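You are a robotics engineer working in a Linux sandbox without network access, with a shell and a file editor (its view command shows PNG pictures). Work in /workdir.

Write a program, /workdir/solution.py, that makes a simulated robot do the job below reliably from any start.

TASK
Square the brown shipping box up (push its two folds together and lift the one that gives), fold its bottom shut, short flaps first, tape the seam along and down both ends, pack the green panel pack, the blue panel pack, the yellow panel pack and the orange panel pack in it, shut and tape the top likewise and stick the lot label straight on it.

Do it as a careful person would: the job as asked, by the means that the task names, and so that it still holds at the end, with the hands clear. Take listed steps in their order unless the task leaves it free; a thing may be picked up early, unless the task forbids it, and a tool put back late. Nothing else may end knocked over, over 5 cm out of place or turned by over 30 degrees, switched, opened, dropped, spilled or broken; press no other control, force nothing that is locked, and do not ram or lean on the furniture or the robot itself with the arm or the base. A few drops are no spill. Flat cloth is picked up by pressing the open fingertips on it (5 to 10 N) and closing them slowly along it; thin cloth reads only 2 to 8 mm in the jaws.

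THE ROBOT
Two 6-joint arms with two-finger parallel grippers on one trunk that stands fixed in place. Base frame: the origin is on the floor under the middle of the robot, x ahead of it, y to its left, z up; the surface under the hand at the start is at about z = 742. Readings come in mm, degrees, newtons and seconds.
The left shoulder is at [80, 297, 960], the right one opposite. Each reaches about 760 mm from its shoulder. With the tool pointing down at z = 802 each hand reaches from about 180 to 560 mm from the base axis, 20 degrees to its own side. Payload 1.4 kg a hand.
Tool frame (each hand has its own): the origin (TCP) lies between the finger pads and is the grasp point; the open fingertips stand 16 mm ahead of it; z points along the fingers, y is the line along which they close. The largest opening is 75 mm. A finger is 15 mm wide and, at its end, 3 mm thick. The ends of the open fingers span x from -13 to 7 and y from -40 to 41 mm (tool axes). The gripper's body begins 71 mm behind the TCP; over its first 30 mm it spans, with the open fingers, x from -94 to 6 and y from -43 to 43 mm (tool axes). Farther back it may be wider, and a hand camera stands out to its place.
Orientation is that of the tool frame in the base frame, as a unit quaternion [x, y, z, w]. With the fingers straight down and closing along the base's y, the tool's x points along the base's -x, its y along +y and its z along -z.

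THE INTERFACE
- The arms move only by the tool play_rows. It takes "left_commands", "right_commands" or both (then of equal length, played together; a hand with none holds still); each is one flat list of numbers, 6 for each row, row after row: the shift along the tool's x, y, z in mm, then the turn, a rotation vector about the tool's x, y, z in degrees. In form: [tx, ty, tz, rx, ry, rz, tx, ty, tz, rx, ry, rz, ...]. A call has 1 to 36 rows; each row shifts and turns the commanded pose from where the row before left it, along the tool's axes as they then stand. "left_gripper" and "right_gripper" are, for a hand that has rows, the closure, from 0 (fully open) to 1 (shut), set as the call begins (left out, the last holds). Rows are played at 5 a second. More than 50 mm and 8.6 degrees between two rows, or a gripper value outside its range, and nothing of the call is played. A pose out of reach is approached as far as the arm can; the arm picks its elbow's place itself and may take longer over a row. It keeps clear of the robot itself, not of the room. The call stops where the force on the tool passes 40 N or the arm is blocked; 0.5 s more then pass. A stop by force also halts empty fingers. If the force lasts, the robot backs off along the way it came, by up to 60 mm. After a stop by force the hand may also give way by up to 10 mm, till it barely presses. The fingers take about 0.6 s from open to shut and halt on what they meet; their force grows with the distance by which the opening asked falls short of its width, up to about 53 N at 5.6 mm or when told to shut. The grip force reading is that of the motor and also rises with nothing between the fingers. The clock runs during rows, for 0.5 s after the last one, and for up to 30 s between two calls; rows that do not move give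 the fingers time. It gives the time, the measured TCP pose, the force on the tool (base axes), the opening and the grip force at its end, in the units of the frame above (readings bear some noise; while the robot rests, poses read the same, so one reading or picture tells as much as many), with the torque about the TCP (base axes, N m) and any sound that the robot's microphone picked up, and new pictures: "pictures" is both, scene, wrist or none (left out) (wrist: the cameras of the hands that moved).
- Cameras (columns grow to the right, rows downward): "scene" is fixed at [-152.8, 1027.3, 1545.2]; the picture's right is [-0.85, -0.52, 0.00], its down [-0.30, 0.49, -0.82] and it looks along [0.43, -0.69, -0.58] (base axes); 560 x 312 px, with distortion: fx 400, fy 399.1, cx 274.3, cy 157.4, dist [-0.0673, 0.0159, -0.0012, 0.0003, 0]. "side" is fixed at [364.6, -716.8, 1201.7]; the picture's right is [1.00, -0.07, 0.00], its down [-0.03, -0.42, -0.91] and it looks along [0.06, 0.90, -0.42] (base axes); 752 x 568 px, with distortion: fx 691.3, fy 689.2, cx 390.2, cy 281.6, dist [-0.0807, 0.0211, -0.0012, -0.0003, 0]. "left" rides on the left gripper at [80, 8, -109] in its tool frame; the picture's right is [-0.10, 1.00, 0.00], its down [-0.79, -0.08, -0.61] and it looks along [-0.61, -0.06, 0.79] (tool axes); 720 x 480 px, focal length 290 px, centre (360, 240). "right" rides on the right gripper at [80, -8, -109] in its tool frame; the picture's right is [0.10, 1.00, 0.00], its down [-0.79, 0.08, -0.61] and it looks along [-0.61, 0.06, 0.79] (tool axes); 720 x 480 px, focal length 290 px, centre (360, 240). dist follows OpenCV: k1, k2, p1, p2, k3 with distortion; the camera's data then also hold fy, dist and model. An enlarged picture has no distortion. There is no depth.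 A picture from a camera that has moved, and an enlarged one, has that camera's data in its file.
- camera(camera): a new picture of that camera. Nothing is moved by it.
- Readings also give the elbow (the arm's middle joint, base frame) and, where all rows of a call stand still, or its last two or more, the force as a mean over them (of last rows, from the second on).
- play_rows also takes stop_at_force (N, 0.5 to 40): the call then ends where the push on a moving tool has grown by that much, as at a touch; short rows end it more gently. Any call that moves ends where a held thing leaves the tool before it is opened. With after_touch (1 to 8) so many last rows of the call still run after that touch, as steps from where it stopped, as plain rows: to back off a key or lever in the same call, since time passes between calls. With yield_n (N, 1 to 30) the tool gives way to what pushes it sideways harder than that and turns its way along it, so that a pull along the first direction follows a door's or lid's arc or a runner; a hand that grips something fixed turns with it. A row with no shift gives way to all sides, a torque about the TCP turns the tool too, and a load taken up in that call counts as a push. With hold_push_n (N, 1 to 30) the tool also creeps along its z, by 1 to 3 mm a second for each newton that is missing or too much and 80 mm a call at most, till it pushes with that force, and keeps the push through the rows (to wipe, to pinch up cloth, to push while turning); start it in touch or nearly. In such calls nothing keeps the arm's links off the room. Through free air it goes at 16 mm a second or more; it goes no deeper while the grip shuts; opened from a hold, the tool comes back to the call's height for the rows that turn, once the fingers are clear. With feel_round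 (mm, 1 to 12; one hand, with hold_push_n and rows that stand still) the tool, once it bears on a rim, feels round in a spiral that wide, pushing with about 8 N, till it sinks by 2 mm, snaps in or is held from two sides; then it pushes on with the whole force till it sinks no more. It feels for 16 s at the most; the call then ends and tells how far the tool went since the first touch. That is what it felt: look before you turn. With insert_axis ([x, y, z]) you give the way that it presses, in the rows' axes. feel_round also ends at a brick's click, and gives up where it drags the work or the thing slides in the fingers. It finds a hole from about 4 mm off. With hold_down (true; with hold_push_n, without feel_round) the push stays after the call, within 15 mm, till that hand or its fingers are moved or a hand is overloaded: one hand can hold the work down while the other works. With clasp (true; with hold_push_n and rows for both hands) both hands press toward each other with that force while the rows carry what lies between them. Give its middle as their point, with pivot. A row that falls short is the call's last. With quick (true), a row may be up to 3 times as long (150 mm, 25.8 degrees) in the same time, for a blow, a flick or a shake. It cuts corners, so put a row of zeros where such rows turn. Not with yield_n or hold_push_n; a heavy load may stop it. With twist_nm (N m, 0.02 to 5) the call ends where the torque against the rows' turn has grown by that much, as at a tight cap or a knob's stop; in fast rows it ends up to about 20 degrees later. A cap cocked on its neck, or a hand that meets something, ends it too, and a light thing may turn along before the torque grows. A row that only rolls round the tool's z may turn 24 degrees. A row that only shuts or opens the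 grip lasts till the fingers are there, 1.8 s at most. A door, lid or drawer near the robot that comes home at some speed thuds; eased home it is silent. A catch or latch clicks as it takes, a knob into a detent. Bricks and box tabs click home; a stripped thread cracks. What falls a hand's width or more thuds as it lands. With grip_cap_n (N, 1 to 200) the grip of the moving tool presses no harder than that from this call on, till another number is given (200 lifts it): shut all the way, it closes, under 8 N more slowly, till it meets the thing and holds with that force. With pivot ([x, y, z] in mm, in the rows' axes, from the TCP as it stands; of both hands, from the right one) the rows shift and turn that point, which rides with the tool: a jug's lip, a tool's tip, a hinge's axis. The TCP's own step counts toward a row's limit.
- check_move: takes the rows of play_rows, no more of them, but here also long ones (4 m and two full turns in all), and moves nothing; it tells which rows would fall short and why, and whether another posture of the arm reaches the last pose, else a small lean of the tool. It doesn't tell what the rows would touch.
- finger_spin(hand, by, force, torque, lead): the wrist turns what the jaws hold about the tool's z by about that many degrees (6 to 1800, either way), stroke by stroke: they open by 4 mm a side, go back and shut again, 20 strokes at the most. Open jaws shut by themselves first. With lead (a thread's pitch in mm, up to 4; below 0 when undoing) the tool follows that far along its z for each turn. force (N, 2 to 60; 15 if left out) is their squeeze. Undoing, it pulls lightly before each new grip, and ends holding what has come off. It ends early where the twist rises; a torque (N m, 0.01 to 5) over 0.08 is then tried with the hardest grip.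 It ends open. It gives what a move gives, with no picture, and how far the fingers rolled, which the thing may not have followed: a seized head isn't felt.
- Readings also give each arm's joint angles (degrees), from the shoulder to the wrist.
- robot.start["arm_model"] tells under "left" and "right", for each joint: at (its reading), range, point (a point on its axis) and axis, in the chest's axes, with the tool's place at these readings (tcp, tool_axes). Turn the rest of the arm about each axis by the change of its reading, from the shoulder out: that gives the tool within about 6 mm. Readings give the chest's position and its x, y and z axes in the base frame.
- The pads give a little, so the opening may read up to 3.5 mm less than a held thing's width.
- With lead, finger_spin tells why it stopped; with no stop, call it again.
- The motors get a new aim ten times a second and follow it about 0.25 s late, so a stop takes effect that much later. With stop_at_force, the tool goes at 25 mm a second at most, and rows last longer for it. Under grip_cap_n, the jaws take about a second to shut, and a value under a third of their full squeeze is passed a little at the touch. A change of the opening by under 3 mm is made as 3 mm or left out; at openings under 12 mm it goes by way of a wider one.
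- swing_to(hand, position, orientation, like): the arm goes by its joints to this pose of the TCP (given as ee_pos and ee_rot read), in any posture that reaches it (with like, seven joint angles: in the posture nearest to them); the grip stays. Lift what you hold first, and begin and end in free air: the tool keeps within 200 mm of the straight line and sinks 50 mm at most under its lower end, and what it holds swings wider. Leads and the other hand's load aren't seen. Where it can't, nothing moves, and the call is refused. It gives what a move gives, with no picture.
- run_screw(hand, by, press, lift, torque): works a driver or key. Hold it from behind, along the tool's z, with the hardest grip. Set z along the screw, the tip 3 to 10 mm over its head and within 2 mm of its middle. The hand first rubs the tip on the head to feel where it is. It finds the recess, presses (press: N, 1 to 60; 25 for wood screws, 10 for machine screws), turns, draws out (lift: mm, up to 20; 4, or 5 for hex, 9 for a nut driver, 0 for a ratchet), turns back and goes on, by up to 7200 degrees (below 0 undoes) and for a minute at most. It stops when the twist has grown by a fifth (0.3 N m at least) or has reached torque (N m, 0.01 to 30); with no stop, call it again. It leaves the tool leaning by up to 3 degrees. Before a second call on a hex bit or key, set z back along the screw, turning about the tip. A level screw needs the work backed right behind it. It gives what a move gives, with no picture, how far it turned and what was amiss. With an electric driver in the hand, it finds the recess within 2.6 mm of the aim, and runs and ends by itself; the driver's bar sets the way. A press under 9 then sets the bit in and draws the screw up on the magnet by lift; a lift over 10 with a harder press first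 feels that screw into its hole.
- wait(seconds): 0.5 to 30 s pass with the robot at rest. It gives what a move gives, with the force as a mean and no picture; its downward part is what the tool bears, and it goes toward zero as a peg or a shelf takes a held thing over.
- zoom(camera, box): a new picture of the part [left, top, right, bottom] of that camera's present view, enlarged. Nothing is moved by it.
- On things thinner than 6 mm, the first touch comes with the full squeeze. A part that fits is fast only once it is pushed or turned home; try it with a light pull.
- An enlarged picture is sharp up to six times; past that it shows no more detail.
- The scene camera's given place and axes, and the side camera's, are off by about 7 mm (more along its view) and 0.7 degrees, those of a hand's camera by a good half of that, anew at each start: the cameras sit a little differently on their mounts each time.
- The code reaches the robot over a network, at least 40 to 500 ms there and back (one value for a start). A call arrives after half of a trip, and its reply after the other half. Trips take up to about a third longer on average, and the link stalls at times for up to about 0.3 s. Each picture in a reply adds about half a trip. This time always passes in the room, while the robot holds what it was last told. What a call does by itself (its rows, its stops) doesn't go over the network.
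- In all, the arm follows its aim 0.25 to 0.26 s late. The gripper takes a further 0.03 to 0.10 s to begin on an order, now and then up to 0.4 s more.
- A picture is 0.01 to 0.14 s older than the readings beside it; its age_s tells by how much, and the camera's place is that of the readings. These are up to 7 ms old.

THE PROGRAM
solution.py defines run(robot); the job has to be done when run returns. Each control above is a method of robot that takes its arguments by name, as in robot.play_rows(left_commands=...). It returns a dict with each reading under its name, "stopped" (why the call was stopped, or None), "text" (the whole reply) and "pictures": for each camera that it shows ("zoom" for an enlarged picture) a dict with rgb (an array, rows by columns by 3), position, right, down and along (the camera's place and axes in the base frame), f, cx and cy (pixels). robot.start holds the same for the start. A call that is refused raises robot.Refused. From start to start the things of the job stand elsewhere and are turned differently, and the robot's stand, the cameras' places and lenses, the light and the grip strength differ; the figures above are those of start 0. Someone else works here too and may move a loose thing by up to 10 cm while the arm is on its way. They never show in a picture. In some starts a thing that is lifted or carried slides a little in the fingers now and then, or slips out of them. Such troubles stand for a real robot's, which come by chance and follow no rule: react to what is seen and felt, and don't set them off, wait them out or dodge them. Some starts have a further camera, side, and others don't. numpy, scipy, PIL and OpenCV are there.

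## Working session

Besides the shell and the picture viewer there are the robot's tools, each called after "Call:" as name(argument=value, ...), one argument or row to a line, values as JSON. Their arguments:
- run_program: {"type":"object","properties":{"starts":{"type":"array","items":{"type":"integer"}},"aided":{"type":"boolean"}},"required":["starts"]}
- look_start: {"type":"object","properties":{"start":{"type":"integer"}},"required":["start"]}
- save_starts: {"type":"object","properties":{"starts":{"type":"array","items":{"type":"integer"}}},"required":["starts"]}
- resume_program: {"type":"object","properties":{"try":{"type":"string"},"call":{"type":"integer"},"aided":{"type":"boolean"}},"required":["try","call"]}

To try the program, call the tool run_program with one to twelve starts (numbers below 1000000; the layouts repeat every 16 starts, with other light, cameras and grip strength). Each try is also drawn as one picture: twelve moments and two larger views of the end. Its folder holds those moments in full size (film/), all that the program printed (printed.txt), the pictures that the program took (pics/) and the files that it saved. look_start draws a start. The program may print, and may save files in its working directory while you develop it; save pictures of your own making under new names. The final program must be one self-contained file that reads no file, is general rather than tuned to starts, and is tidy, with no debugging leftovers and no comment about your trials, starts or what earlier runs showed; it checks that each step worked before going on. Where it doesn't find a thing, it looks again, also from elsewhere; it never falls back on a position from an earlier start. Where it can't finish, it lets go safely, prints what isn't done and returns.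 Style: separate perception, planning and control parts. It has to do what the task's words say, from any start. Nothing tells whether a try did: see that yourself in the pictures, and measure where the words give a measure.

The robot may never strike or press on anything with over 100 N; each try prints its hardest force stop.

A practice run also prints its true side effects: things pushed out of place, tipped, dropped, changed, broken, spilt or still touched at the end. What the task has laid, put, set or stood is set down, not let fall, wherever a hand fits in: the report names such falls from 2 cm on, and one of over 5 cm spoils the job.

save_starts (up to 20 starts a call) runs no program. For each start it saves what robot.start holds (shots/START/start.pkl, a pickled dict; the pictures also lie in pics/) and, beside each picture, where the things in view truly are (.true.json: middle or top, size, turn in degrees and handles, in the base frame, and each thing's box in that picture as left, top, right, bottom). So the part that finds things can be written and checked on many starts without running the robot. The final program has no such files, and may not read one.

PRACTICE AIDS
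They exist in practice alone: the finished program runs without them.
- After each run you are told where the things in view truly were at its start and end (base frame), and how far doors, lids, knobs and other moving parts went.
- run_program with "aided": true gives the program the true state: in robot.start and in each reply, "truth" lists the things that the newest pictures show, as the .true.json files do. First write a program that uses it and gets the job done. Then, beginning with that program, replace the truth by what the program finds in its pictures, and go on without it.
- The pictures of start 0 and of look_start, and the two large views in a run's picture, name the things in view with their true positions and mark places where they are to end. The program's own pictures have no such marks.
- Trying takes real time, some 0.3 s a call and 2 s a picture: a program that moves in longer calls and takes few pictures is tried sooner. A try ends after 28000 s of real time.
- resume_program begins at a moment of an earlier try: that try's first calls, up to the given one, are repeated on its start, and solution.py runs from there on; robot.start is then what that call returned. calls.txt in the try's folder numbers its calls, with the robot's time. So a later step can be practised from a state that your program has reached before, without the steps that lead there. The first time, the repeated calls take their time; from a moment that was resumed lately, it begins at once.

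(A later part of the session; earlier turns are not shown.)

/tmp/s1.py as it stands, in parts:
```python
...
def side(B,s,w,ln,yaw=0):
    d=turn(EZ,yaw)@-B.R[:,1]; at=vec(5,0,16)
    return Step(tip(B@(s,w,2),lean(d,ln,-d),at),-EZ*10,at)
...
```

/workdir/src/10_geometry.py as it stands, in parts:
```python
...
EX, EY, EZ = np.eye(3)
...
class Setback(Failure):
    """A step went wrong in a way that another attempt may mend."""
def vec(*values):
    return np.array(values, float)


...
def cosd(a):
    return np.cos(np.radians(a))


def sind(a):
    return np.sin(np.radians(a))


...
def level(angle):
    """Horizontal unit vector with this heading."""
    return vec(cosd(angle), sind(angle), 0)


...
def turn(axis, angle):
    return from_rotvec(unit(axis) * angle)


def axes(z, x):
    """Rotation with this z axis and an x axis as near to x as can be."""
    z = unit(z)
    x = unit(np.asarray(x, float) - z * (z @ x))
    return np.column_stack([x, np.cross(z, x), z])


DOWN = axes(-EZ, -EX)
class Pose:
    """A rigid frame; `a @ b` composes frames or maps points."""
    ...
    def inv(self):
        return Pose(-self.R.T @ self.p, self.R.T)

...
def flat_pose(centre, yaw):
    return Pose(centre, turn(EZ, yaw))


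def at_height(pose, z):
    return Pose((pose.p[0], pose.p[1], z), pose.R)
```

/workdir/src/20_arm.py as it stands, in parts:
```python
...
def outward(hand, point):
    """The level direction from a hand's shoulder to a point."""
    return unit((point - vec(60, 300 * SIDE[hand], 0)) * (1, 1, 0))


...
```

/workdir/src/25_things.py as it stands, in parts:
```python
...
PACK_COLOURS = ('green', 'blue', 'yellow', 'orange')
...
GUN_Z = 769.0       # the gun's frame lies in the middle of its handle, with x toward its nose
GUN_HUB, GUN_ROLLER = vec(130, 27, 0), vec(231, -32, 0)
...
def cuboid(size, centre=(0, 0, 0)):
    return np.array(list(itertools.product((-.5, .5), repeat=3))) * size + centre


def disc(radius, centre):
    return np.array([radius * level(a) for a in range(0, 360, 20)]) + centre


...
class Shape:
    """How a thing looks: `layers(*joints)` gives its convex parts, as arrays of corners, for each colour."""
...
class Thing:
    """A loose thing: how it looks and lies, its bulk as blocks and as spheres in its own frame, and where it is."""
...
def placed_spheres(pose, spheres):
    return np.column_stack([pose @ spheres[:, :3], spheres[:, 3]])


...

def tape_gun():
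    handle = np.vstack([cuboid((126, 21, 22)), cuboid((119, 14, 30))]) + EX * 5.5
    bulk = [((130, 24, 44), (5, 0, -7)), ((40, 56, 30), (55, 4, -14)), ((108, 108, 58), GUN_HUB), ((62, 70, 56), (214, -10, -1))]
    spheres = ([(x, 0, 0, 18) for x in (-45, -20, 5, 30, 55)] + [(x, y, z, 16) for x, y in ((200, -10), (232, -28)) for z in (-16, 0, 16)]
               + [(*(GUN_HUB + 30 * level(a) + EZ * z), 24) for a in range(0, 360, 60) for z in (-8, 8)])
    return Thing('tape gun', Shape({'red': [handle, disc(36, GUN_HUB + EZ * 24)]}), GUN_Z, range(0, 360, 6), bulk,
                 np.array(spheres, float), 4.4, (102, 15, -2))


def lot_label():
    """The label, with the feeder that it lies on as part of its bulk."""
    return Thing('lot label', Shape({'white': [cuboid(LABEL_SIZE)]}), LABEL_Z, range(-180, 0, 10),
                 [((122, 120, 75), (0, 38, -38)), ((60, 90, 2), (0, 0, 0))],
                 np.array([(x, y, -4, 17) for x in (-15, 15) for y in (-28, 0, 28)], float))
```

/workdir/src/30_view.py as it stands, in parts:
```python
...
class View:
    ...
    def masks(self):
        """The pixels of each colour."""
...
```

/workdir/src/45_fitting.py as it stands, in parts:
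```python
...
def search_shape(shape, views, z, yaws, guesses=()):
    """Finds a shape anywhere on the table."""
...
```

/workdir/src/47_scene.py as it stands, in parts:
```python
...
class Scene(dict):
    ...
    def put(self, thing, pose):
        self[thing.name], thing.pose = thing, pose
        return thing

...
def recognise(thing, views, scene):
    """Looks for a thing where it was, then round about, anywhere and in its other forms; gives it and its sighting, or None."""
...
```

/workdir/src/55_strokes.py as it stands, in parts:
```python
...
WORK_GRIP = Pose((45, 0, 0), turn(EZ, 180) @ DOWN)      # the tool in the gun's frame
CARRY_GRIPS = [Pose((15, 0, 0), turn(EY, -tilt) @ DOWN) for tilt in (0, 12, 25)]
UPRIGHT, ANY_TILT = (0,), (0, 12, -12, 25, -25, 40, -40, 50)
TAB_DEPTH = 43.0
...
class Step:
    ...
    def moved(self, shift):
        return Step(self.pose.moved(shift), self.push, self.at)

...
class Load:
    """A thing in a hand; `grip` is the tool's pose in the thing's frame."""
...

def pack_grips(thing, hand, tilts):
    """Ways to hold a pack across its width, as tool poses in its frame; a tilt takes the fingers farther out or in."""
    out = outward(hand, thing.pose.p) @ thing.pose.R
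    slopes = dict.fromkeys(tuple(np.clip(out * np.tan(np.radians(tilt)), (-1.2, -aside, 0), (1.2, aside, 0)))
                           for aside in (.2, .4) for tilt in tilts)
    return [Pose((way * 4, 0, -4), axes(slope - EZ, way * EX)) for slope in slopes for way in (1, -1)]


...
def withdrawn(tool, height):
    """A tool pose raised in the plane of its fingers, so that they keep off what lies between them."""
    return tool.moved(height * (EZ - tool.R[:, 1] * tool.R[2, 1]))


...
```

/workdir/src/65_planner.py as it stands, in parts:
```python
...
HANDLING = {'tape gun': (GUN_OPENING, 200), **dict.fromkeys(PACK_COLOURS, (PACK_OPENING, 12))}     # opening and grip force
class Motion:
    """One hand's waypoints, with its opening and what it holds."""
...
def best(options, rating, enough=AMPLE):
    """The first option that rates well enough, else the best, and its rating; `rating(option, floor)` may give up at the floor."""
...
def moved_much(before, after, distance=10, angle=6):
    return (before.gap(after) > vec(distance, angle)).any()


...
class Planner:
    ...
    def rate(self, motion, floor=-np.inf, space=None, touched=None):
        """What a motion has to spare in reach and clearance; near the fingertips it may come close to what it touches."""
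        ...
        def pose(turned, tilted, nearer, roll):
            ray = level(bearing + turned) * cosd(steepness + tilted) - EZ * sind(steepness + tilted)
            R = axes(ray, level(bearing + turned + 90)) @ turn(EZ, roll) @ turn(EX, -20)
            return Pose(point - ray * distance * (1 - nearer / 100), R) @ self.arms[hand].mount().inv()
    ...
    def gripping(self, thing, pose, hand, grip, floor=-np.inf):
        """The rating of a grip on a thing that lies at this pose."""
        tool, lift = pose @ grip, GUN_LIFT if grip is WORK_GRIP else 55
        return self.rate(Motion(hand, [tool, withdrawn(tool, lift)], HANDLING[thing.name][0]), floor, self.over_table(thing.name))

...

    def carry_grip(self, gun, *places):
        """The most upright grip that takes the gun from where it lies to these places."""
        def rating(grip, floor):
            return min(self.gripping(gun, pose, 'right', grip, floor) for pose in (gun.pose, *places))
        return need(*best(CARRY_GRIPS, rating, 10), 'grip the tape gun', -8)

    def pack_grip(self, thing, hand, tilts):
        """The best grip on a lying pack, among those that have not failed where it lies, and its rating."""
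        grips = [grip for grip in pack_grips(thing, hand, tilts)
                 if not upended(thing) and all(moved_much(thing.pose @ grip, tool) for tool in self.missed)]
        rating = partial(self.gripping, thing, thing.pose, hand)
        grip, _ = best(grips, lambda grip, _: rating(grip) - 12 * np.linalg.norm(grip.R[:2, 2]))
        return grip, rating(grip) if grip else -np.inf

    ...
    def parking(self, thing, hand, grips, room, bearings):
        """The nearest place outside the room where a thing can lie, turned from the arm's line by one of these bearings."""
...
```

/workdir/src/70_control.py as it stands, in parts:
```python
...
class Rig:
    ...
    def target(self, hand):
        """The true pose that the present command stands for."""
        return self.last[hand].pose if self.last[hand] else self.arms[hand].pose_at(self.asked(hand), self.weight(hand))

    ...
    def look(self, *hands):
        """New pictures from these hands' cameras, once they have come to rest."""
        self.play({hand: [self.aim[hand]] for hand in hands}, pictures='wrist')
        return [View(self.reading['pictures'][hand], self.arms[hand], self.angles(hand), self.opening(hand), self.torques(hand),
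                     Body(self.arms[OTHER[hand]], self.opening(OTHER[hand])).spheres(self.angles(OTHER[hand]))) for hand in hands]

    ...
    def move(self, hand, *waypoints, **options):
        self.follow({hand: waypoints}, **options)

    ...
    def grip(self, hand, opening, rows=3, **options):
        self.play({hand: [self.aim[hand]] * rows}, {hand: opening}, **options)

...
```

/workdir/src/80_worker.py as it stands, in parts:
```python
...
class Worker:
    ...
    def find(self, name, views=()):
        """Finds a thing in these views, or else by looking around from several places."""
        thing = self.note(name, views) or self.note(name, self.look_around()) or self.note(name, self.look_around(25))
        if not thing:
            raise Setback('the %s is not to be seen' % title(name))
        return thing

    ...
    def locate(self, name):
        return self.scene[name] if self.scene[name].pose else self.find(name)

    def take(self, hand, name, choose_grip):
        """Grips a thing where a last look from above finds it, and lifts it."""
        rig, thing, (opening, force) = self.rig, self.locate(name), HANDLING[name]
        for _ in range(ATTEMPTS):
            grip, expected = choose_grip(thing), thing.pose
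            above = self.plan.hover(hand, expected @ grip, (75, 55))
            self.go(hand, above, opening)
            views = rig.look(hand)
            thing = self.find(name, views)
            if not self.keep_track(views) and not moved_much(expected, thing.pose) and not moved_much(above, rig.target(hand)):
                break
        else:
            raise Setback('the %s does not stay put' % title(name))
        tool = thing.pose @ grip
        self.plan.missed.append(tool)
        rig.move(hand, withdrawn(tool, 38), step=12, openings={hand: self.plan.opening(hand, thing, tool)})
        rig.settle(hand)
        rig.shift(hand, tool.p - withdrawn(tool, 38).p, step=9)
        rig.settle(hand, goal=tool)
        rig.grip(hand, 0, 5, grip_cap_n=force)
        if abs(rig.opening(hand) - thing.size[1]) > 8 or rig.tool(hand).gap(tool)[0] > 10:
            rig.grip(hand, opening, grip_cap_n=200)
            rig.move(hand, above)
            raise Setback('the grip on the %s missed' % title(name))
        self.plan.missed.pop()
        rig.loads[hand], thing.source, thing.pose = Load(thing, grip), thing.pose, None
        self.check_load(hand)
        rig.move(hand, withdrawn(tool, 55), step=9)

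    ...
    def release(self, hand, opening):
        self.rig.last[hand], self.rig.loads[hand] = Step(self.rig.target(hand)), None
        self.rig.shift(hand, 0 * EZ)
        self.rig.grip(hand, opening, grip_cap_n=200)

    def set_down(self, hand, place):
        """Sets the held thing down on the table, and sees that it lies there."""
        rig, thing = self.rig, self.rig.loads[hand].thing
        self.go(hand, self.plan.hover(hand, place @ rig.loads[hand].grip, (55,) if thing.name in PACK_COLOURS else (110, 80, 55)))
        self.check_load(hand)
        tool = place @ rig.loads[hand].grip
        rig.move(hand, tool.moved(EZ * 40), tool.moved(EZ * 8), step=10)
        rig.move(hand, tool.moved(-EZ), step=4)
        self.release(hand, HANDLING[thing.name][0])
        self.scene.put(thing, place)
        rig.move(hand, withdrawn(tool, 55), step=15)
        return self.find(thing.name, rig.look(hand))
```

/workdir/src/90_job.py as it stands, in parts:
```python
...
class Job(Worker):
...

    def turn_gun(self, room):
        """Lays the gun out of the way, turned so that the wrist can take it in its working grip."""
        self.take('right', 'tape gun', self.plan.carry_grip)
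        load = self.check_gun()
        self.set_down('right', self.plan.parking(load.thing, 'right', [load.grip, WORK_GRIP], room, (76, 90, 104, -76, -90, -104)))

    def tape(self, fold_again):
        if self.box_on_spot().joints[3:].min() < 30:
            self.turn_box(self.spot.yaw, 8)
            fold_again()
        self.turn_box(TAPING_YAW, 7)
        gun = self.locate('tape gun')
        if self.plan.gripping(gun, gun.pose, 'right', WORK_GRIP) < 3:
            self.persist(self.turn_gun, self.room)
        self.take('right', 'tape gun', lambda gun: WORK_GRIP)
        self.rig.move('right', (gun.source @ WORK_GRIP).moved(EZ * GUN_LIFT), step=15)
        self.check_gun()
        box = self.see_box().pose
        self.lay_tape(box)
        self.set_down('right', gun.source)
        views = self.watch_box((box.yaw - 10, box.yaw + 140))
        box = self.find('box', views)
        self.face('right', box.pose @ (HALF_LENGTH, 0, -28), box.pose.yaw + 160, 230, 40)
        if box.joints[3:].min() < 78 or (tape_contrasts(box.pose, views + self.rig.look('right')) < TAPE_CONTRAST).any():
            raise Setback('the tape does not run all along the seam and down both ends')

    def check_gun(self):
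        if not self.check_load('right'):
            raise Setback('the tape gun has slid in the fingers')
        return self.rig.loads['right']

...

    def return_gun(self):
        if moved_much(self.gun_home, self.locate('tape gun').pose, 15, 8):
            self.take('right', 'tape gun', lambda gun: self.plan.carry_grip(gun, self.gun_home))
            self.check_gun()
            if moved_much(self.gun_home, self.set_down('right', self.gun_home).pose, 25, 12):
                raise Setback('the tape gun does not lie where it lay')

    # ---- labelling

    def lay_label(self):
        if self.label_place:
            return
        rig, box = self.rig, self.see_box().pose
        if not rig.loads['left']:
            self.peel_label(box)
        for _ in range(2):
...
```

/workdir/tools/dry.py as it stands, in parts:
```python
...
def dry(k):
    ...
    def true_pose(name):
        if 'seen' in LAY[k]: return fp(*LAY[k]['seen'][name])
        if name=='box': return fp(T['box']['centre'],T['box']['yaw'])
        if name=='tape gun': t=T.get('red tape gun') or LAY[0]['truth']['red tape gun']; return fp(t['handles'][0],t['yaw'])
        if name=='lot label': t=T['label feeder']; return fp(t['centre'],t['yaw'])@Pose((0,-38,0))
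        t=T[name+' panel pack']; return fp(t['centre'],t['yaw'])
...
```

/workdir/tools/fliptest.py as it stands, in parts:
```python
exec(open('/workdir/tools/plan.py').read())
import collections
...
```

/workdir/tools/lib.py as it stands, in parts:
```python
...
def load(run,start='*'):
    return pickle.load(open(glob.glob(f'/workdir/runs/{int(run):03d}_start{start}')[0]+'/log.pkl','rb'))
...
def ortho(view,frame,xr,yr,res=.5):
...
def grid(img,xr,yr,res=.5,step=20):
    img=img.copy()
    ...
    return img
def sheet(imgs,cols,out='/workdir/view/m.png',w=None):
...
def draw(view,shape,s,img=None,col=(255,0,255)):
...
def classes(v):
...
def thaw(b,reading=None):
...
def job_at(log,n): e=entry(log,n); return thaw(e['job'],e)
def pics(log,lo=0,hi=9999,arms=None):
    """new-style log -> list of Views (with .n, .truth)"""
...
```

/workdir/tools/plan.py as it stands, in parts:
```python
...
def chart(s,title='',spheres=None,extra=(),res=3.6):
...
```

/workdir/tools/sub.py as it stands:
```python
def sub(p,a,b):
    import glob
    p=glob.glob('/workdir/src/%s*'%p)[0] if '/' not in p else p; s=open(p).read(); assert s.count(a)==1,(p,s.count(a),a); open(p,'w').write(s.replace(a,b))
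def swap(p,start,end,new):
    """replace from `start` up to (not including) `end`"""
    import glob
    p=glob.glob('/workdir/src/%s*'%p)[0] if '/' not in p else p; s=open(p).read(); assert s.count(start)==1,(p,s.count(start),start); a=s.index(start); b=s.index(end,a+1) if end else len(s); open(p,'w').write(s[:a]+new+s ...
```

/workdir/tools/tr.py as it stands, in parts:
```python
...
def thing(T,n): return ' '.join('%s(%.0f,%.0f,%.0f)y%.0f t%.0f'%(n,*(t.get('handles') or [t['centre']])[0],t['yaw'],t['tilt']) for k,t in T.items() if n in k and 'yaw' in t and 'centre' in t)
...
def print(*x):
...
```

```bash
cd /workdir && cat src/30_view.py; grep -n "def at_height" -A4 src/10_geometry.py; cat > /tmp/a.py <<'E'
exec(open('/workdir/tools/lib.py').read())
im=[]
for run,st,n,p,yaw in((90,165,474,(679,-410),153),(83,110,858,(594,-497),107)):
    log=load(run,st); v=[v for v in pics(log,n,n) if v.arm.hand=='right'][0]
    for z in (796,775):
        xr,yr=(-80,270),(-110,80)
        im.append(grid(ortho(v,flat_pose((*p,z),yaw),xr,yr,.7),xr,yr,.7))
    rgb=v.rgb; v.rgb=classes(v); im.append(grid(ortho(v,flat_pose((*p,796),yaw),xr,yr,.7),xr,yr,.7))
sheet(im,3)
E
python3 /tmp/a.py
```

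```text
# ======================================================================================
# Perception: pictures
# ======================================================================================

HIDDEN_BY = {'card': ('red', 'orange', 'yellow', 'blue'), **dict.fromkeys((*PACK_COLOURS, 'label on green', 'neutral'), ('card',))}


def labels_on(ground, neutral, light):
    """The narrow, mostly neutral patches that lie amid a ground colour and are lighter than it."""
    narrow = cv2.morphologyEx(np.uint8(~ground), cv2.MORPH_TOPHAT, np.ones((55, 55)))
    count, patches = cv2.connectedComponents(cv2.morphologyEx(narrow, cv2.MORPH_OPEN, np.ones((3, 3))), connectivity=4)
    rims = cv2.dilate(patches.astype(np.uint16), np.ones((5, 5))) * (patches == 0)

    def mean(image, areas):
        return np.bincount(areas.ravel(), image.ravel(), count) / np.maximum(np.bincount(areas.ravel(), None, count), 1)
    fitting = (mean(neutral, patches) > .6) & (mean(ground, rims) > .68) & (mean(light, patches) > mean(light, rims) + .17)
    return fitting[patches] & (patches > 0)


class View:
    """A hand camera's picture, placed where that camera truly was; `screens` are spheres that may hide the scene."""

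    def __init__(self, picture, arm, q, opening, torques, screens):
        self.rgb, self.arm, self.q, self.opening, self.torques = picture['rgb'], arm, q, opening, torques
        self.f, self.centre = picture['f'], vec(picture['cx'], picture['cy']) - .5
        self.read = Pose(picture['position'], axes(picture['along'], picture['right']))
        self.screens, self.outlines = screens, {}
        self.place()

    def place(self):
        """Applies the arm's present calibration."""
        self.tool = self.arm.correction(self.q, self.torques) @ self.read @ CAMERA_MOUNT[self.arm.hand].inv()
        self.pose = self.tool @ self.arm.mount()

    def project(self, points):
        """Pixels and depths of points."""
        d = (np.asarray(points, float) - self.pose.p) @ self.pose.R
        return self.centre + self.f * d[..., :2] / np.maximum(d[..., 2:], 1), d[..., 2]

    def rays(self, pixels):
        xy = (np.asarray(pixels, float) - self.centre) / self.f
        d = np.concatenate([xy, np.ones_like(xy[..., :1])], -1) @ self.pose.R.T
        return d / np.linalg.norm(d, axis=-1, keepdims=True)

    def sample(self, image, points):
        """An image's values at the places where these points show; 0 outside the picture."""
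        pixels, depths = self.project(points)
        return map_coordinates(image, np.moveaxis(pixels, -1, 0)[::-1], np.float32, order=1) * (depths > 20)

    @cached_property
    def clear(self):
        """Mask of the pixels that the robot itself does not cover."""
        mask = np.ones(self.rgb.shape[:2], np.uint8)
        finger = np.array([(11, -2, 19), (11, 7, 19), (-14, -2, 19), (-14, 7, 19),
                           (-94, -2, -66), (9, -2, -66), (9, 26, -66), (-94, 26, -66)]) + EY * self.opening / 2
        for part in (finger, finger * (1, -1, 1), cuboid((106, 104, 65), (-43, 0, -92.5))):
            pixels = self.project(self.tool @ part)[0]
            cv2.fillConvexPoly(mask, cv2.convexHull(np.clip(pixels, -9000, 9000).astype(np.int32)), 0)
        offsets = self.screens[:, :3] - self.pose.p
        tangents = np.sqrt(np.maximum((offsets ** 2).sum(1) - (self.screens[:, 3] + 8) ** 2, 0))
        pixels = np.dstack(np.meshgrid(np.arange(3, mask.shape[1], 6), np.arange(3, mask.shape[0], 6)))
        return mask * cv2.resize((self.rays(pixels) @ offsets.T < tangents).all(2).astype(np.uint8), mask.shape[::-1])

    @cached_property
    def tints(self):
        """Logarithms of red over green, of green over blue, and of green over the gripper's grey."""
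        light = np.log(cv2.GaussianBlur(self.rgb, (3, 3), .6) / self.arm.grey + .07).astype(np.float32)
        return light[..., 0] - light[..., 1], light[..., 1] - light[..., 2], light[..., 1]

    @cached_property
    def masks(self):
        """The pixels of each colour."""
        a, b, light = self.tints
        table = (a < -.22) & (b > -.02) & (b < .4)
        neutral = (np.abs(a) < .14) & (np.abs(b) < .15)
        masks = {'table': table, 'neutral': neutral, 'white': neutral & (light >= 1.05),
                 'label on green': labels_on(table, neutral, light),
                 'green': table & (light > np.median(light[table]) + .17) if table.any() else table,
                 'card': (a > .07) & (a < .34) & (b > .17) & (b < .56), 'red': (a > .27) & (b < np.minimum(a - .18, .4)),
                 'orange': (a > .28) & (a < .85) & (b >= .5), 'deep orange': (a > .43) & (a < .85) & (b >= .5),
                 'yellow': (a > -.2) & (a <= .28) & (b >= .56), 'blue': (a < -.3) & (b < -.17)}
        masks = {name: mask.astype(np.uint8) for name, mask in masks.items()}
        for name in ('card', 'neutral'):
            masks[name] = cv2.morphologyEx(masks[name], cv2.MORPH_CLOSE, np.ones((3, 3)))
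        labels = cv2.morphologyEx(masks['white'], cv2.MORPH_CLOSE, np.ones((3, 3)))
        cv2.drawContours(masks['white'], cv2.findContours(labels, cv2.RETR_EXTERNAL, cv2.CHAIN_APPROX_NONE)[0], -1, 1, -1)
        return {name: cv2.medianBlur(mask, 3) for name, mask in masks.items()}

    def known(self, colour):
        """Mask of the pixels that tell whether a thing of this colour is there, and not behind another."""
        hidden = sum((self.masks[name] for name in HIDDEN_BY.get(colour, ())), np.zeros_like(self.clear))
        return self.clear * (cv2.dilate(cv2.erode(hidden, np.ones((3, 3))), np.ones((7, 7))) == 0)

    def outline(self, colour):
        """Each pixel's distance outside this colour's outline, and the mask of the pixels that count."""
        if colour not in self.outlines:
            mask, known = self.masks[colour], self.known(colour)
            outside, inside = (np.minimum(cv2.distanceTransform(1 - side * known, cv2.DIST_L2, 5), 500) for side in (mask, 1 - mask))
            distance = cv2.GaussianBlur(outside - inside + mask - np.float32(.5), (3, 3), .8)
            self.outlines[colour] = distance, cv2.erode(known, np.ones((7, 7)), borderValue=0)
        return self.outlines[colour]


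128:def at_height(pose, z):
129-    return Pose((pose.p[0], pose.p[1], z), pose.R)
130-
131-
```

View /workdir/view/m.png

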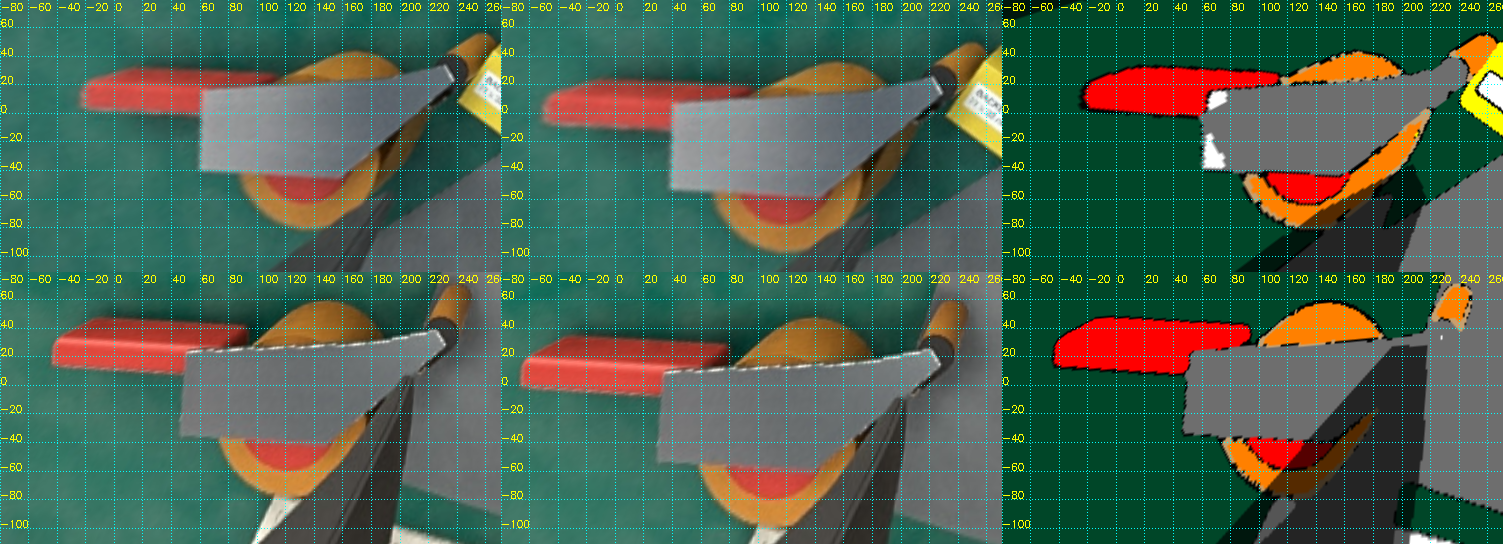

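```bash
cd /workdir && cat > /tmp/e.py <<'E'
exec(open('/workdir/tools/sub.py').read())
swap('25','def tape_gun():','def lot_label','''def tape_gun(plate_up=False):
    """The gun lying on its side plate, or overturned, when that plate hides part of its handle and hub."""
    handle = np.vstack([cuboid((126, 21, 22)), cuboid((119, 14, 30))]) + EX * 5.5
    hub, frame = disc(36, GUN_HUB + EZ * 24), Pose()
    if plate_up:
        handle[:, 0] = np.minimum(handle[:, 0], 42)
        hub, frame = hub[hub[:, 1] > 38] - EZ * 46, Pose(R=turn(EY, -3.5) @ turn(EX, 180))
    bulk = [((130, 24, 44), (5, 0, -7)), ((40, 56, 30), (55, 4, -14)), ((108, 108, 58), GUN_HUB), ((62, 70, 56), (214, -10, -1))]
    spheres = ([(x, 0, 0, 18) for x in (-45, -20, 5, 30, 55)] + [(x, y, z, 16) for x, y in ((200, -10), (232, -28)) for z in (-16, 0, 16)]
               + [(*(GUN_HUB + 30 * level(a) + EZ * z), 24) for a in range(0, 360, 60) for z in (-8, 8)])
    return Thing('tape gun', Shape({'red': [frame @ handle, frame @ hub]}), GUN_Z - 8 * plate_up, range(0, 360, 6),
                 [(size, frame @ centre) for size, centre in bulk], placed_spheres(frame, np.array(spheres, float)), 4.4,
                 frame @ (102, 15, -2), [partial(tape_gun, not plate_up)])


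def overturned(gun):
    return gun.z < GUN_Z


''')
E
python3 /tmp/e.py; cat > /tmp/a.py <<'E'
exec(open('/workdir/tools/plan.py').read())
im=[]
for run,st in((90,165),(83,110)):
    log=load(run,st); n=log[-1]['n']; job=job_at(log,-1); print(log[-1]['truth']['red tape gun']['handles'],log[-1]['truth']['red tape gun']['yaw'])
    for lo,hi in((n-47,n-24),(n-23,n)):
        vs=pics(log,lo,hi); r=recognise(tape_gun(),vs,job.scene); print(r and (overturned(r[0]),r[1].pose.p,r[1].pose.yaw,r[1].share,r[1].length,r[1].doubt))
        s=search_shape(tape_gun(True).shape,vs,761,range(0,360,6)); print('  ',s.pose.p,s.pose.yaw,s.share,s.length,s.doubt)
        v=max(vs,key=lambda v:int(v.masks['red'].sum())*(v.arm.hand=='right')); im.append(draw(v,tape_gun(True).shape,s))
    g=job.scene.put(tape_gun(True),s.pose)
    for way in (0,180):
        print(way,[(t,round(job.plan.gripping(g,g.pose,'right',Pose((15,0,0),turn(EZ,way)@turn(EY,-t)@DOWN)))) for t in(0,12,25,32,40)])
sheet(im,2,w=600)
E
python3 /tmp/a.py
```

```text
[[679.0, -410.0, 761.0]] 153.0
(True, array([ 676.7, -409.4,  761.7]), 151.688574048181, np.float64(0.6423181122769777), np.float64(650.8394831611567), np.float64(1.3104521241612446))
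   [ 676.7 -409.4  761.7] 151.688574048181 0.6423181122769777 650.8394831611567 1.3104521241612446
None
   [ 608. -796.  761.] -41.999665481582795 0.0 0.0 59.99999223707008
0 [(0, -380), (12, -305), (25, -222), (32, -178), (40, -129)]
180 [(0, -249), (12, -325), (25, -405), (32, -446), (40, -490)]
[[594.0, -497.0, 761.0]] 107.0
(True, array([ 601. , -504.5,  761.8]), 107.58483729694541, np.float64(0.7367019972802895), np.float64(918.8271217975222), np.float64(1.1725656410818357))
   [ 601.  -504.5  761.8] 107.58483729694541 0.7367019972802895 918.8271217975222 1.1725656410818357
(True, array([ 588.8, -505.4,  764.2]), 105.06109597048707, np.float64(0.6843432787693294), np.float64(1066.8743228549092), np.float64(1.1172331241092426))
   [ 588.8 -505.4  764.2] 105.06109597048707 0.6843432787693294 1066.8743228549092 1.1172331241092426
0 [(0, -31), (12, -73), (25, -121), (32, -148), (40, -179)]
180 [(0, -104), (12, -61), (25, -27), (32, 8), (40, 20)]
```

View /workdir/view/m.png

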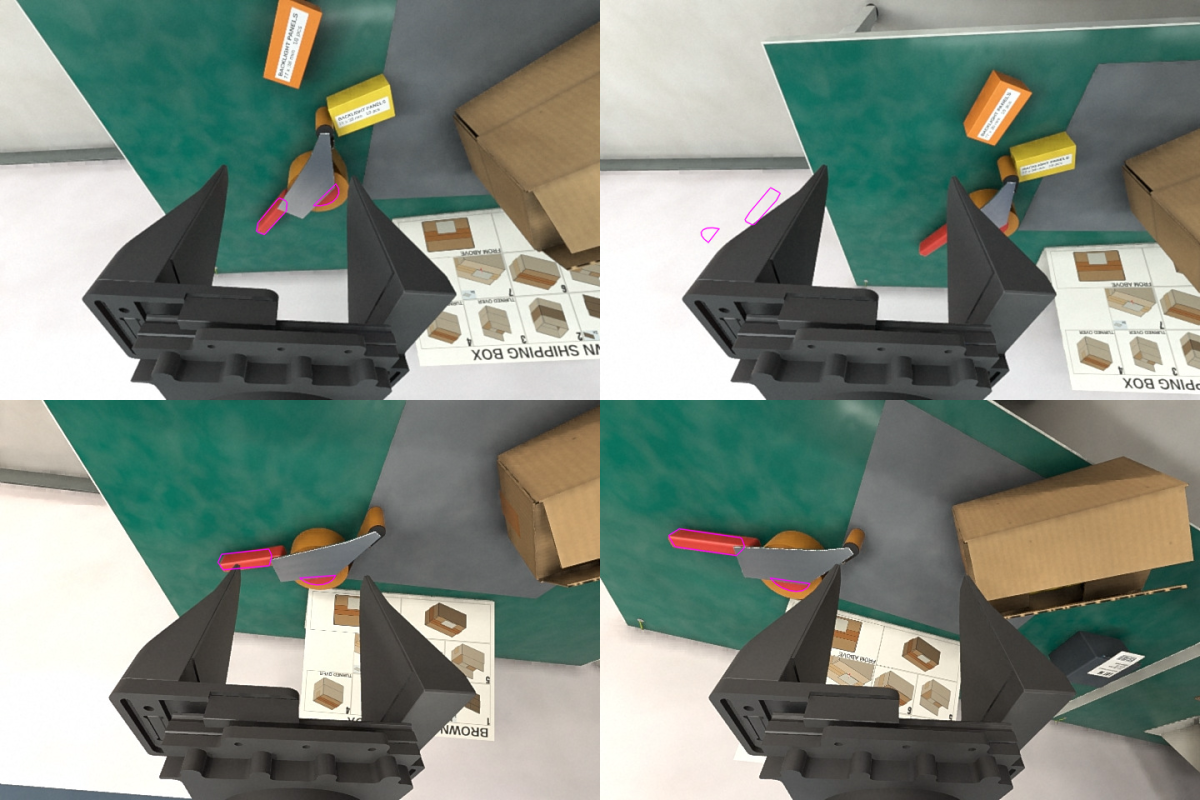

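```bash
cd /workdir && cat > /tmp/a.py <<'E'
exec(open('/workdir/tools/lib.py').read())
for d in sorted(glob.glob('/workdir/runs/0[89]*_start*')):
    if int(d.split('/')[-1][:3]) not in(86,87,90): continue
    log=pickle.load(open(d+'/log.pkl','rb'))
    for e in log:
        if e['what']=='camera' and 'check_load' in e['where'] and 'move_pack' in e['where'] and 'job' in e:
            try: job=thaw(e['job'],e)
            except Exception as x: continue
            for h,l in job.rig.loads.items():
                if l and abs(l.grip.R[1,2])>.1:
                    t=e['truth'][l.thing.name+' panel pack']; print(d[-12:],e['n'],e['where'][-3:],l.grip.R[:,2].round(2).tolist(),t['centre'],t.get('tilt'),l.thing.name+' panel pack' in e['fresh'],e[h+'_width'])
E
python3 /tmp/a.py
```

```text
086_start147 314 ['take_pack', 'take', 'check_load'] [0.18, 0.28, -0.94] [206.0, 236.0, 760.0] 0 True 51.2
086_start147 318 ['move_pack', 'set_down', 'check_load'] [0.18, 0.28, -0.94] [276.0, 297.0, 808.0] 4 True 48.3
087_start148 135 ['take_pack', 'take', 'check_load'] [-0.34, -0.18, -0.92] [308.0, 132.0, 761.0] 2 True 49.9
087_start148 139 ['move_pack', 'set_down', 'check_load'] [-0.34, -0.18, -0.92] [371.0, 178.0, 806.0] 7 True 46.8
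087_start157 310 ['take_pack', 'take', 'check_load'] [0.15, -0.14, -0.98] [296.0, 291.0, 760.0] 1 True 47.8
087_start157 314 ['move_pack', 'set_down', 'check_load'] [0.15, -0.14, -0.98] [271.0, 300.0, 807.0] 8 True 45.5
087_start163 342 ['take_pack', 'take', 'check_load'] [0.17, 0.37, -0.92] [206.0, 236.0, 761.0] 2 True 52.9
087_start163 346 ['move_pack', 'set_down', 'check_load'] [0.17, 0.37, -0.92] [255.0, 252.0, 800.0] 4 True 49.7
090_start164 320 ['take_pack', 'take', 'check_load'] [-0.54, -0.16, -0.82] [307.0, 132.0, 761.0] 2 True 50.2
090_start164 324 ['move_pack', 'set_down', 'check_load'] [-0.54, -0.16, -0.82] [311.0, 198.0, 806.0] 10 True 46.2
090_start167 158 ['take_pack', 'take', 'check_load'] [-0.41, 0.1, -0.91] [550.0, 87.0, 760.0] 1 True 47.4
090_start167 162 ['move_pack', 'set_down', 'check_load'] [-0.41, 0.1, -0.91] [499.0, 363.0, 814.0] 5 True 45.8
090_start173 361 ['take_pack', 'take', 'check_load'] [0.15, -0.14, -0.98] [296.0, 290.0, 761.0] 1 True 47.7
090_start173 365 ['move_pack', 'set_down', 'check_load'] [0.15, -0.14, -0.98] [274.0, 299.0, 808.0] 8 True 45.9
090_start179 455 ['take_pack', 'take', 'check_load'] [0.17, 0.37, -0.92] [205.0, 236.0, 760.0] 1 True 53.4
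090_start179 459 ['move_pack', 'set_down', 'check_load'] [0.17, 0.37, -0.92] [278.0, 321.0, 797.0] 0 True 49.5
```

```bash
cd /workdir && cat > /tmp/e.py <<'E'
exec(open('/workdir/tools/sub.py').read())
sub('55','''CARRY_GRIPS = [Pose((15, 0, 0), turn(EY, -tilt) @ DOWN) for tilt in (0, 12, 25)]
''','''TAIL_GRIP = WORK_GRIP.moved(-75 * EX)
''')
sub('55','''def pack_grips(thing''','''def gun_grips(gun):
    """Ways to carry the gun by its handle, the most upright first; on an overturned gun the plate leaves room for one way round only."""
    out = np.sign(outward('right', gun.pose.p) @ gun.pose.R[:, 1])
    return [Pose((12 + 3 * way, 0, 0), axes((way * slope, out * aside, -1), -way * EX))
            for aside in (0, .12, .24) for way in ((-1,) if overturned(gun) else (1, -1)) for slope in (0, .21, .47)]


def squared(grip):
    """What a grip that leans sideways becomes when the fingers shut hard."""
    return Pose(grip.p, axes(grip.R[:, 2] * (1, 0, 1), grip.R[:, 0] * EX))


def righting_path():
    """The tool's way, in the overturned gun's frame, as it lifts the tail till the gun hangs and then lays it down on its other side."""
    def at(x, z, pitch):
        return Pose(TAIL_GRIP.p + (x, 0, z), turn(EY, pitch) @ TAIL_GRIP.R)
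    return [at(0, 262, 0), at(0, 262, 25)] + [at(300 * sind(a) - 30, 268 * cosd(a) + 29 * sind(a) - 21, 25 * cosd(a)) for a in range(15, 91, 15)]


def pack_grips(thing''')
swap('65','''    def carry_grip(self''','''    def pack_grip(''','''    def carry_grip(self, gun, *places):
        """The most upright grip that takes the gun from where it lies to these places, and its rating."""
        def rating(grip, floor):
            ratings = [self.gripping(gun, pose, 'right', squared(grip), floor) for pose in places]
            return min(self.gripping(gun, gun.pose, 'right', grip, floor), 10 if grip.R[1, 2] == 0 else -3, *ratings)
        return best(gun_grips(gun), rating, 10)

''')
sub('80','''    def take(self, hand, name, choose_grip):
        """Grips a thing where a last look from above finds it, and lifts it."""
        rig, thing, (opening, force) = self.rig, self.locate(name), HANDLING[name]
''','''    def take(self, hand, name, choose_grip, force=None):
        """Grips a thing where a last look from above finds it, and lifts it."""
        rig, thing, (opening, usual_force) = self.rig, self.locate(name), HANDLING[name]
''')
sub('80','grip_cap_n=force)','grip_cap_n=force or usual_force)')
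sub('80','''        rig.loads[hand], thing.source, thing.pose = Load(thing, grip), thing.pose, None
''','''        rig.loads[hand] = Load(thing, grip if name in PACK_COLOURS else squared(grip))
        thing.source, thing.pose = thing.pose, None
''')
swap('90','''    def turn_gun(self, room):''','''    def tape(self''','''    def lift_gun(self, *places):
        """Takes the gun in a grip that can lay it at these places."""
        self.take('right', 'tape gun', lambda gun: need(*self.plan.carry_grip(gun, *places), 'grip the tape gun', -8))
        return self.check_gun()

    def turn_gun(self, room):
        """Lays the gun out of the way, turned so that the wrist can take it in its working grip, or else put it right side up."""
        load = self.lift_gun()
        grips = [TAIL_GRIP, *righting_path()[1::3]] if overturned(load.thing) else [WORK_GRIP]
        self.set_down('right', self.plan.parking(load.thing, 'right', [load.grip, *grips], room, (76, 90, 104, -76, -90, -104)))

    def upright_gun(self):
        """Finds the gun; if it has fallen plate up, it is first swung over by its tail in a loose grip."""
        if overturned(self.locate('tape gun')):
            self.turn_gun(self.room)
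            self.take('right', 'tape gun', lambda gun: TAIL_GRIP, 10)
            load = self.rig.loads['right']
            load.centre, path = 0 * EZ, [load.thing.source @ pose for pose in righting_path()]
            self.rig.move('right', *path, step=12)
            self.let_lie('right', tape_gun(), at_height(path[-1] @ Pose(R=turn(EZ, 180)) @ TAIL_GRIP.inv(), GUN_Z))
        if overturned(self.scene['tape gun']):
            raise Setback('the tape gun still lies plate up')
        return self.scene['tape gun']

''')
sub('90','''        gun = self.locate('tape gun')
        if self.plan.gripping''','''        gun = self.upright_gun()
        if self.plan.gripping''')
swap('90','''    def return_gun(self):''','''    # ---- labelling''','''    def return_gun(self):
        gun = self.upright_gun()
        if moved_much(self.gun_home, gun.pose, 15, 8):
            if self.plan.carry_grip(gun, self.gun_home)[1] < -8:
                self.turn_gun(self.room)
            self.lift_gun(self.gun_home)
            if moved_much(self.gun_home, self.set_down('right', self.gun_home).pose, 25, 12):
                raise Setback('the tape gun does not lie where it lay')

''')
swap('80','''        self.release(hand, HANDLING[thing.name][0])
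        self.scene.put(thing, place)''',None,'''        return self.let_lie(hand, thing, place)

    def let_lie(self, hand, thing, place):
        """Lets go of a thing that has come down at this place, and sees where it lies."""
        self.release(hand, HANDLING[thing.name][0])
        self.scene.put(thing, place)
        self.rig.move(hand, withdrawn(self.rig.target(hand), 56), step=15)
        return self.find(thing.name, self.rig.look(hand))


''')
sub('80','''"""Sets the held thing down on the table, and sees that it lies there."""''','''"""Sets the held thing down on the table."""''')
sub('25',"Shape({'red': [frame @ handle, frame @ hub]})","Shape({'red under plate' if plate_up else 'red': [frame @ handle, frame @ hub]})")
sub('30',"""HIDDEN_BY = {'card': ('red', 'orange', 'yellow', 'blue'), **dict""","""HIDDEN_BY = {'card': ('red', 'orange', 'yellow', 'blue'), 'red under plate': ('neutral',),
             **dict""")
sub('30',"""        masks = {name: mask.astype(np.uint8) for name, mask in masks.items()}
""","""        masks = {name: mask.astype(np.uint8) for name, mask in {**masks, 'red under plate': masks['red']}.items()}
""")
E
python3 /tmp/e.py; cat > /tmp/a.py <<'E'
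exec(open('/workdir/tools/plan.py').read())
im=[]
for run,st in((90,165),(83,110)):
    log=load(run,st); n=log[-1]['n']; job=job_at(log,-1); T=log[-1]['truth']['red tape gun']; print(T['handles'],T['yaw'])
    for lo,hi in((n-47,n-24),(n-23,n)):
        vs=pics(log,lo,hi); r=recognise(tape_gun(),vs,job.scene); print(r and (overturned(r[0]),r[1].pose.p,r[1].pose.yaw,r[1].share,r[1].length,r[1].doubt))
    g=job.scene.put(tape_gun(True),flat_pose(T['handles'][0],T['yaw'])); g.source=g.pose
    print([round(job.plan.gripping(g,g.pose,'right',x)) for x in gun_grips(g)])
    grip,sc=job.plan.carry_grip(g); print(sc); g.pose=None; t=time.time()
    need0=need
    def need(c,s,w,l=-3): print(w,s); return c
    p=job.plan.parking(g,'right',[squared(grip),TAIL_GRIP,*righting_path()[1::3]],job.room,(76,90,104,-76,-90,-104)); print(p.p,p.yaw,time.time()-t)
    g.pose=p; im.append(chart(job.scene,res=2.4))
sheet(im,2)
E
python3 /tmp/a.py
```

```text
[[679.0, -410.0, 761.0]] 153.0
None
None
[-169, -98, -27, -156, -84, -27, -145, -73, 8]
-3
put the tape gun aside -12.7732826561287
[ 320. -560.  761.] 59.00000000000001 3.110650062561035
[[594.0, -497.0, 761.0]] 107.0
(True, array([ 600.9, -506.2,  761.5]), 108.57365484903825, np.float64(0.8254979012769117), np.float64(491.91418209467423), np.float64(2.455805205023904))
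(True, array([ 589.8, -506.6,  764.1]), 105.61480126819752, np.float64(0.8264633367694886), np.float64(872.1828478105858), np.float64(1.325227064978492))
[-112, -68, -27, -72, -27, 20, -40, 9, 20]
-3
put the tape gun aside -20.10808112781109
[ 320. -240.  761.] -91.0053832080835 4.55043888092041
```

```bash
cd /workdir && cat > /tmp/a.py <<'E'
exec(open('/workdir/tools/plan.py').read())
log=load(90,165); job=job_at(log,-1); P=job.plan; s=job.scene
for n in s: s[n].pose=None
g=tape_gun(True); path=[TAIL_GRIP,*righting_path()]
for b in (60,90,120,150,-90,-120):
  for r in (280,340,400,460,520):
    p=flat_pose(vec(60,-300,761)+r*level(-35),-35+b)
    print(b,r,[round(P.rate(Motion('right',[p@x]))) for x in path],'|',[round(P.rate(Motion('right',[p@x@Pose(R=turn(EZ,180))]))) for x in path])
E
python3 /tmp/a.py
```

```text
60 280 [20, 20, -15, -35, -62, -76, -83, -85, -82] | [20, 20, -7, -7, -12, -6, 18, 20, 20]
60 340 [20, 20, -22, -32, -55, -68, -74, -76, -73] | [20, 18, -20, -26, -50, -64, -37, -27, 20]
60 400 [20, 12, -44, -50, -89, -68, -67, -68, -66] | [20, -1, -55, -88, -76, -94, -105, -94, -61]
60 460 [20, -14, -93, -88, -81, -100, -99, -79, -60] | [20, -57, -85, -85, -138, -172, -185, -175, -143]
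60 520 [16, -52, -102, -122, -160, -181, -181, -163, -131] | [20, -89, -136, -165, -218, -253, -266, -257, -227]
90 280 [20, 20, 20, 20, 13, -13, -27, -31, -26] | [20, 20, 20, 20, 20, 20, 20, 20, 20]
90 340 [20, 17, 20, 20, 18, 1, -11, -14, -10] | [20, 19, 20, 20, 18, 20, 20, 20, 20]
90 400 [20, -2, 3, 5, 3, 12, 1, -2, 2] | [20, 3, 11, 8, -1, 5, 20, 20, 20]
90 460 [20, -56, -56, -48, -56, -26, 10, 8, 11] | [20, -58, -30, -36, -58, -46, -27, -27, 20]
90 520 [20, -90, -82, -74, -75, -69, -52, -28, -27] | [20, -80, -66, -70, -88, -98, -96, -81, -56]
120 280 [20, 20, 20, 20, 20, 20, 20, 20, 20] | [-1, -1, 20, 20, 20, 20, 20, 20, 20]
120 340 [20, 8, 20, 20, 20, 20, 20, 20, 20] | [-1, -1, 20, 20, 20, 20, 20, 20, 20]
120 400 [20, -28, 20, 20, 20, 20, 20, 20, 20] | [-1, -1, 20, 20, 20, 20, 20, 20, 20]
120 460 [20, -59, 15, 20, 20, 20, 20, 20, 20] | [0, -43, 18, 20, 20, 20, 20, 20, 20]
120 520 [-27, -135, -59, -27, 14, 20, 20, 20, 20] | [0, -71, 12, 20, 20, 20, 20, 20, 20]
150 280 [20, 17, 20, 20, 20, 20, 20, 20, -3] | [-94, -94, -75, -44, 20, 20, 20, 20, -1]
150 340 [20, -1, 20, 20, 20, 20, 20, 20, 20] | [-93, -93, -80, -59, -12, 20, 20, 20, 12]
150 400 [20, -57, 20, 20, 20, 20, 20, 20, 20] | [-93, -93, -83, -67, -34, 4, 20, 20, 20]
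150 460 [20, -88, 20, 20, 20, 20, 20, 20, 20] | [-93, -93, -85, -72, -46, -18, 4, 14, 9]
150 520 [-52, -166, -42, 18, 20, 20, 20, 20, 20] | [-92, -92, -87, -76, -55, -33, -15, -7, -10]
-90 280 [20, 20, 16, 15, 10, -14, -26, -29, -25] | [20, 20, 19, 19, 18, 20, 20, 20, 20]
-90 340 [20, 18, 13, 12, 11, 2, -9, -13, -9] | [20, 19, 17, 15, 9, 19, 20, 20, 20]
-90 400 [20, 1, -3, -3, -6, 10, 3, 1, 4] | [20, 2, 2, -1, -13, -11, 13, 20, 20]
-90 460 [20, -57, -61, -63, -63, -52, -3, 11, 14] | [20, -58, -49, -62, -59, -46, -43, -27, -17]
-90 520 [20, -85, -84, -79, -84, -81, -67, -43, -27] | [20, -81, -74, -80, -102, -116, -115, -101, -76]
-120 280 [20, 20, 20, 20, 20, 20, 20, 20, 20] | [5, 5, 20, 20, 20, 20, 20, 20, 20]
-120 340 [20, 9, 20, 20, 20, 20, 20, 20, 20] | [2, 2, 20, 20, 20, 20, 20, 20, 20]
-120 400 [20, -23, 20, 20, 20, 20, 20, 20, 20] | [0, 0, 20, 20, 20, 20, 20, 20, 20]
-120 460 [20, -54, 9, 20, 20, 20, 20, 20, 20] | [-2, -45, 18, 20, 20, 20, 20, 20, 20]
-120 520 [-27, -131, -61, -27, 0, 20, 20, 20, 20] | [-3, -72, 0, 20, 20, 20, 20, 20, 20]
```

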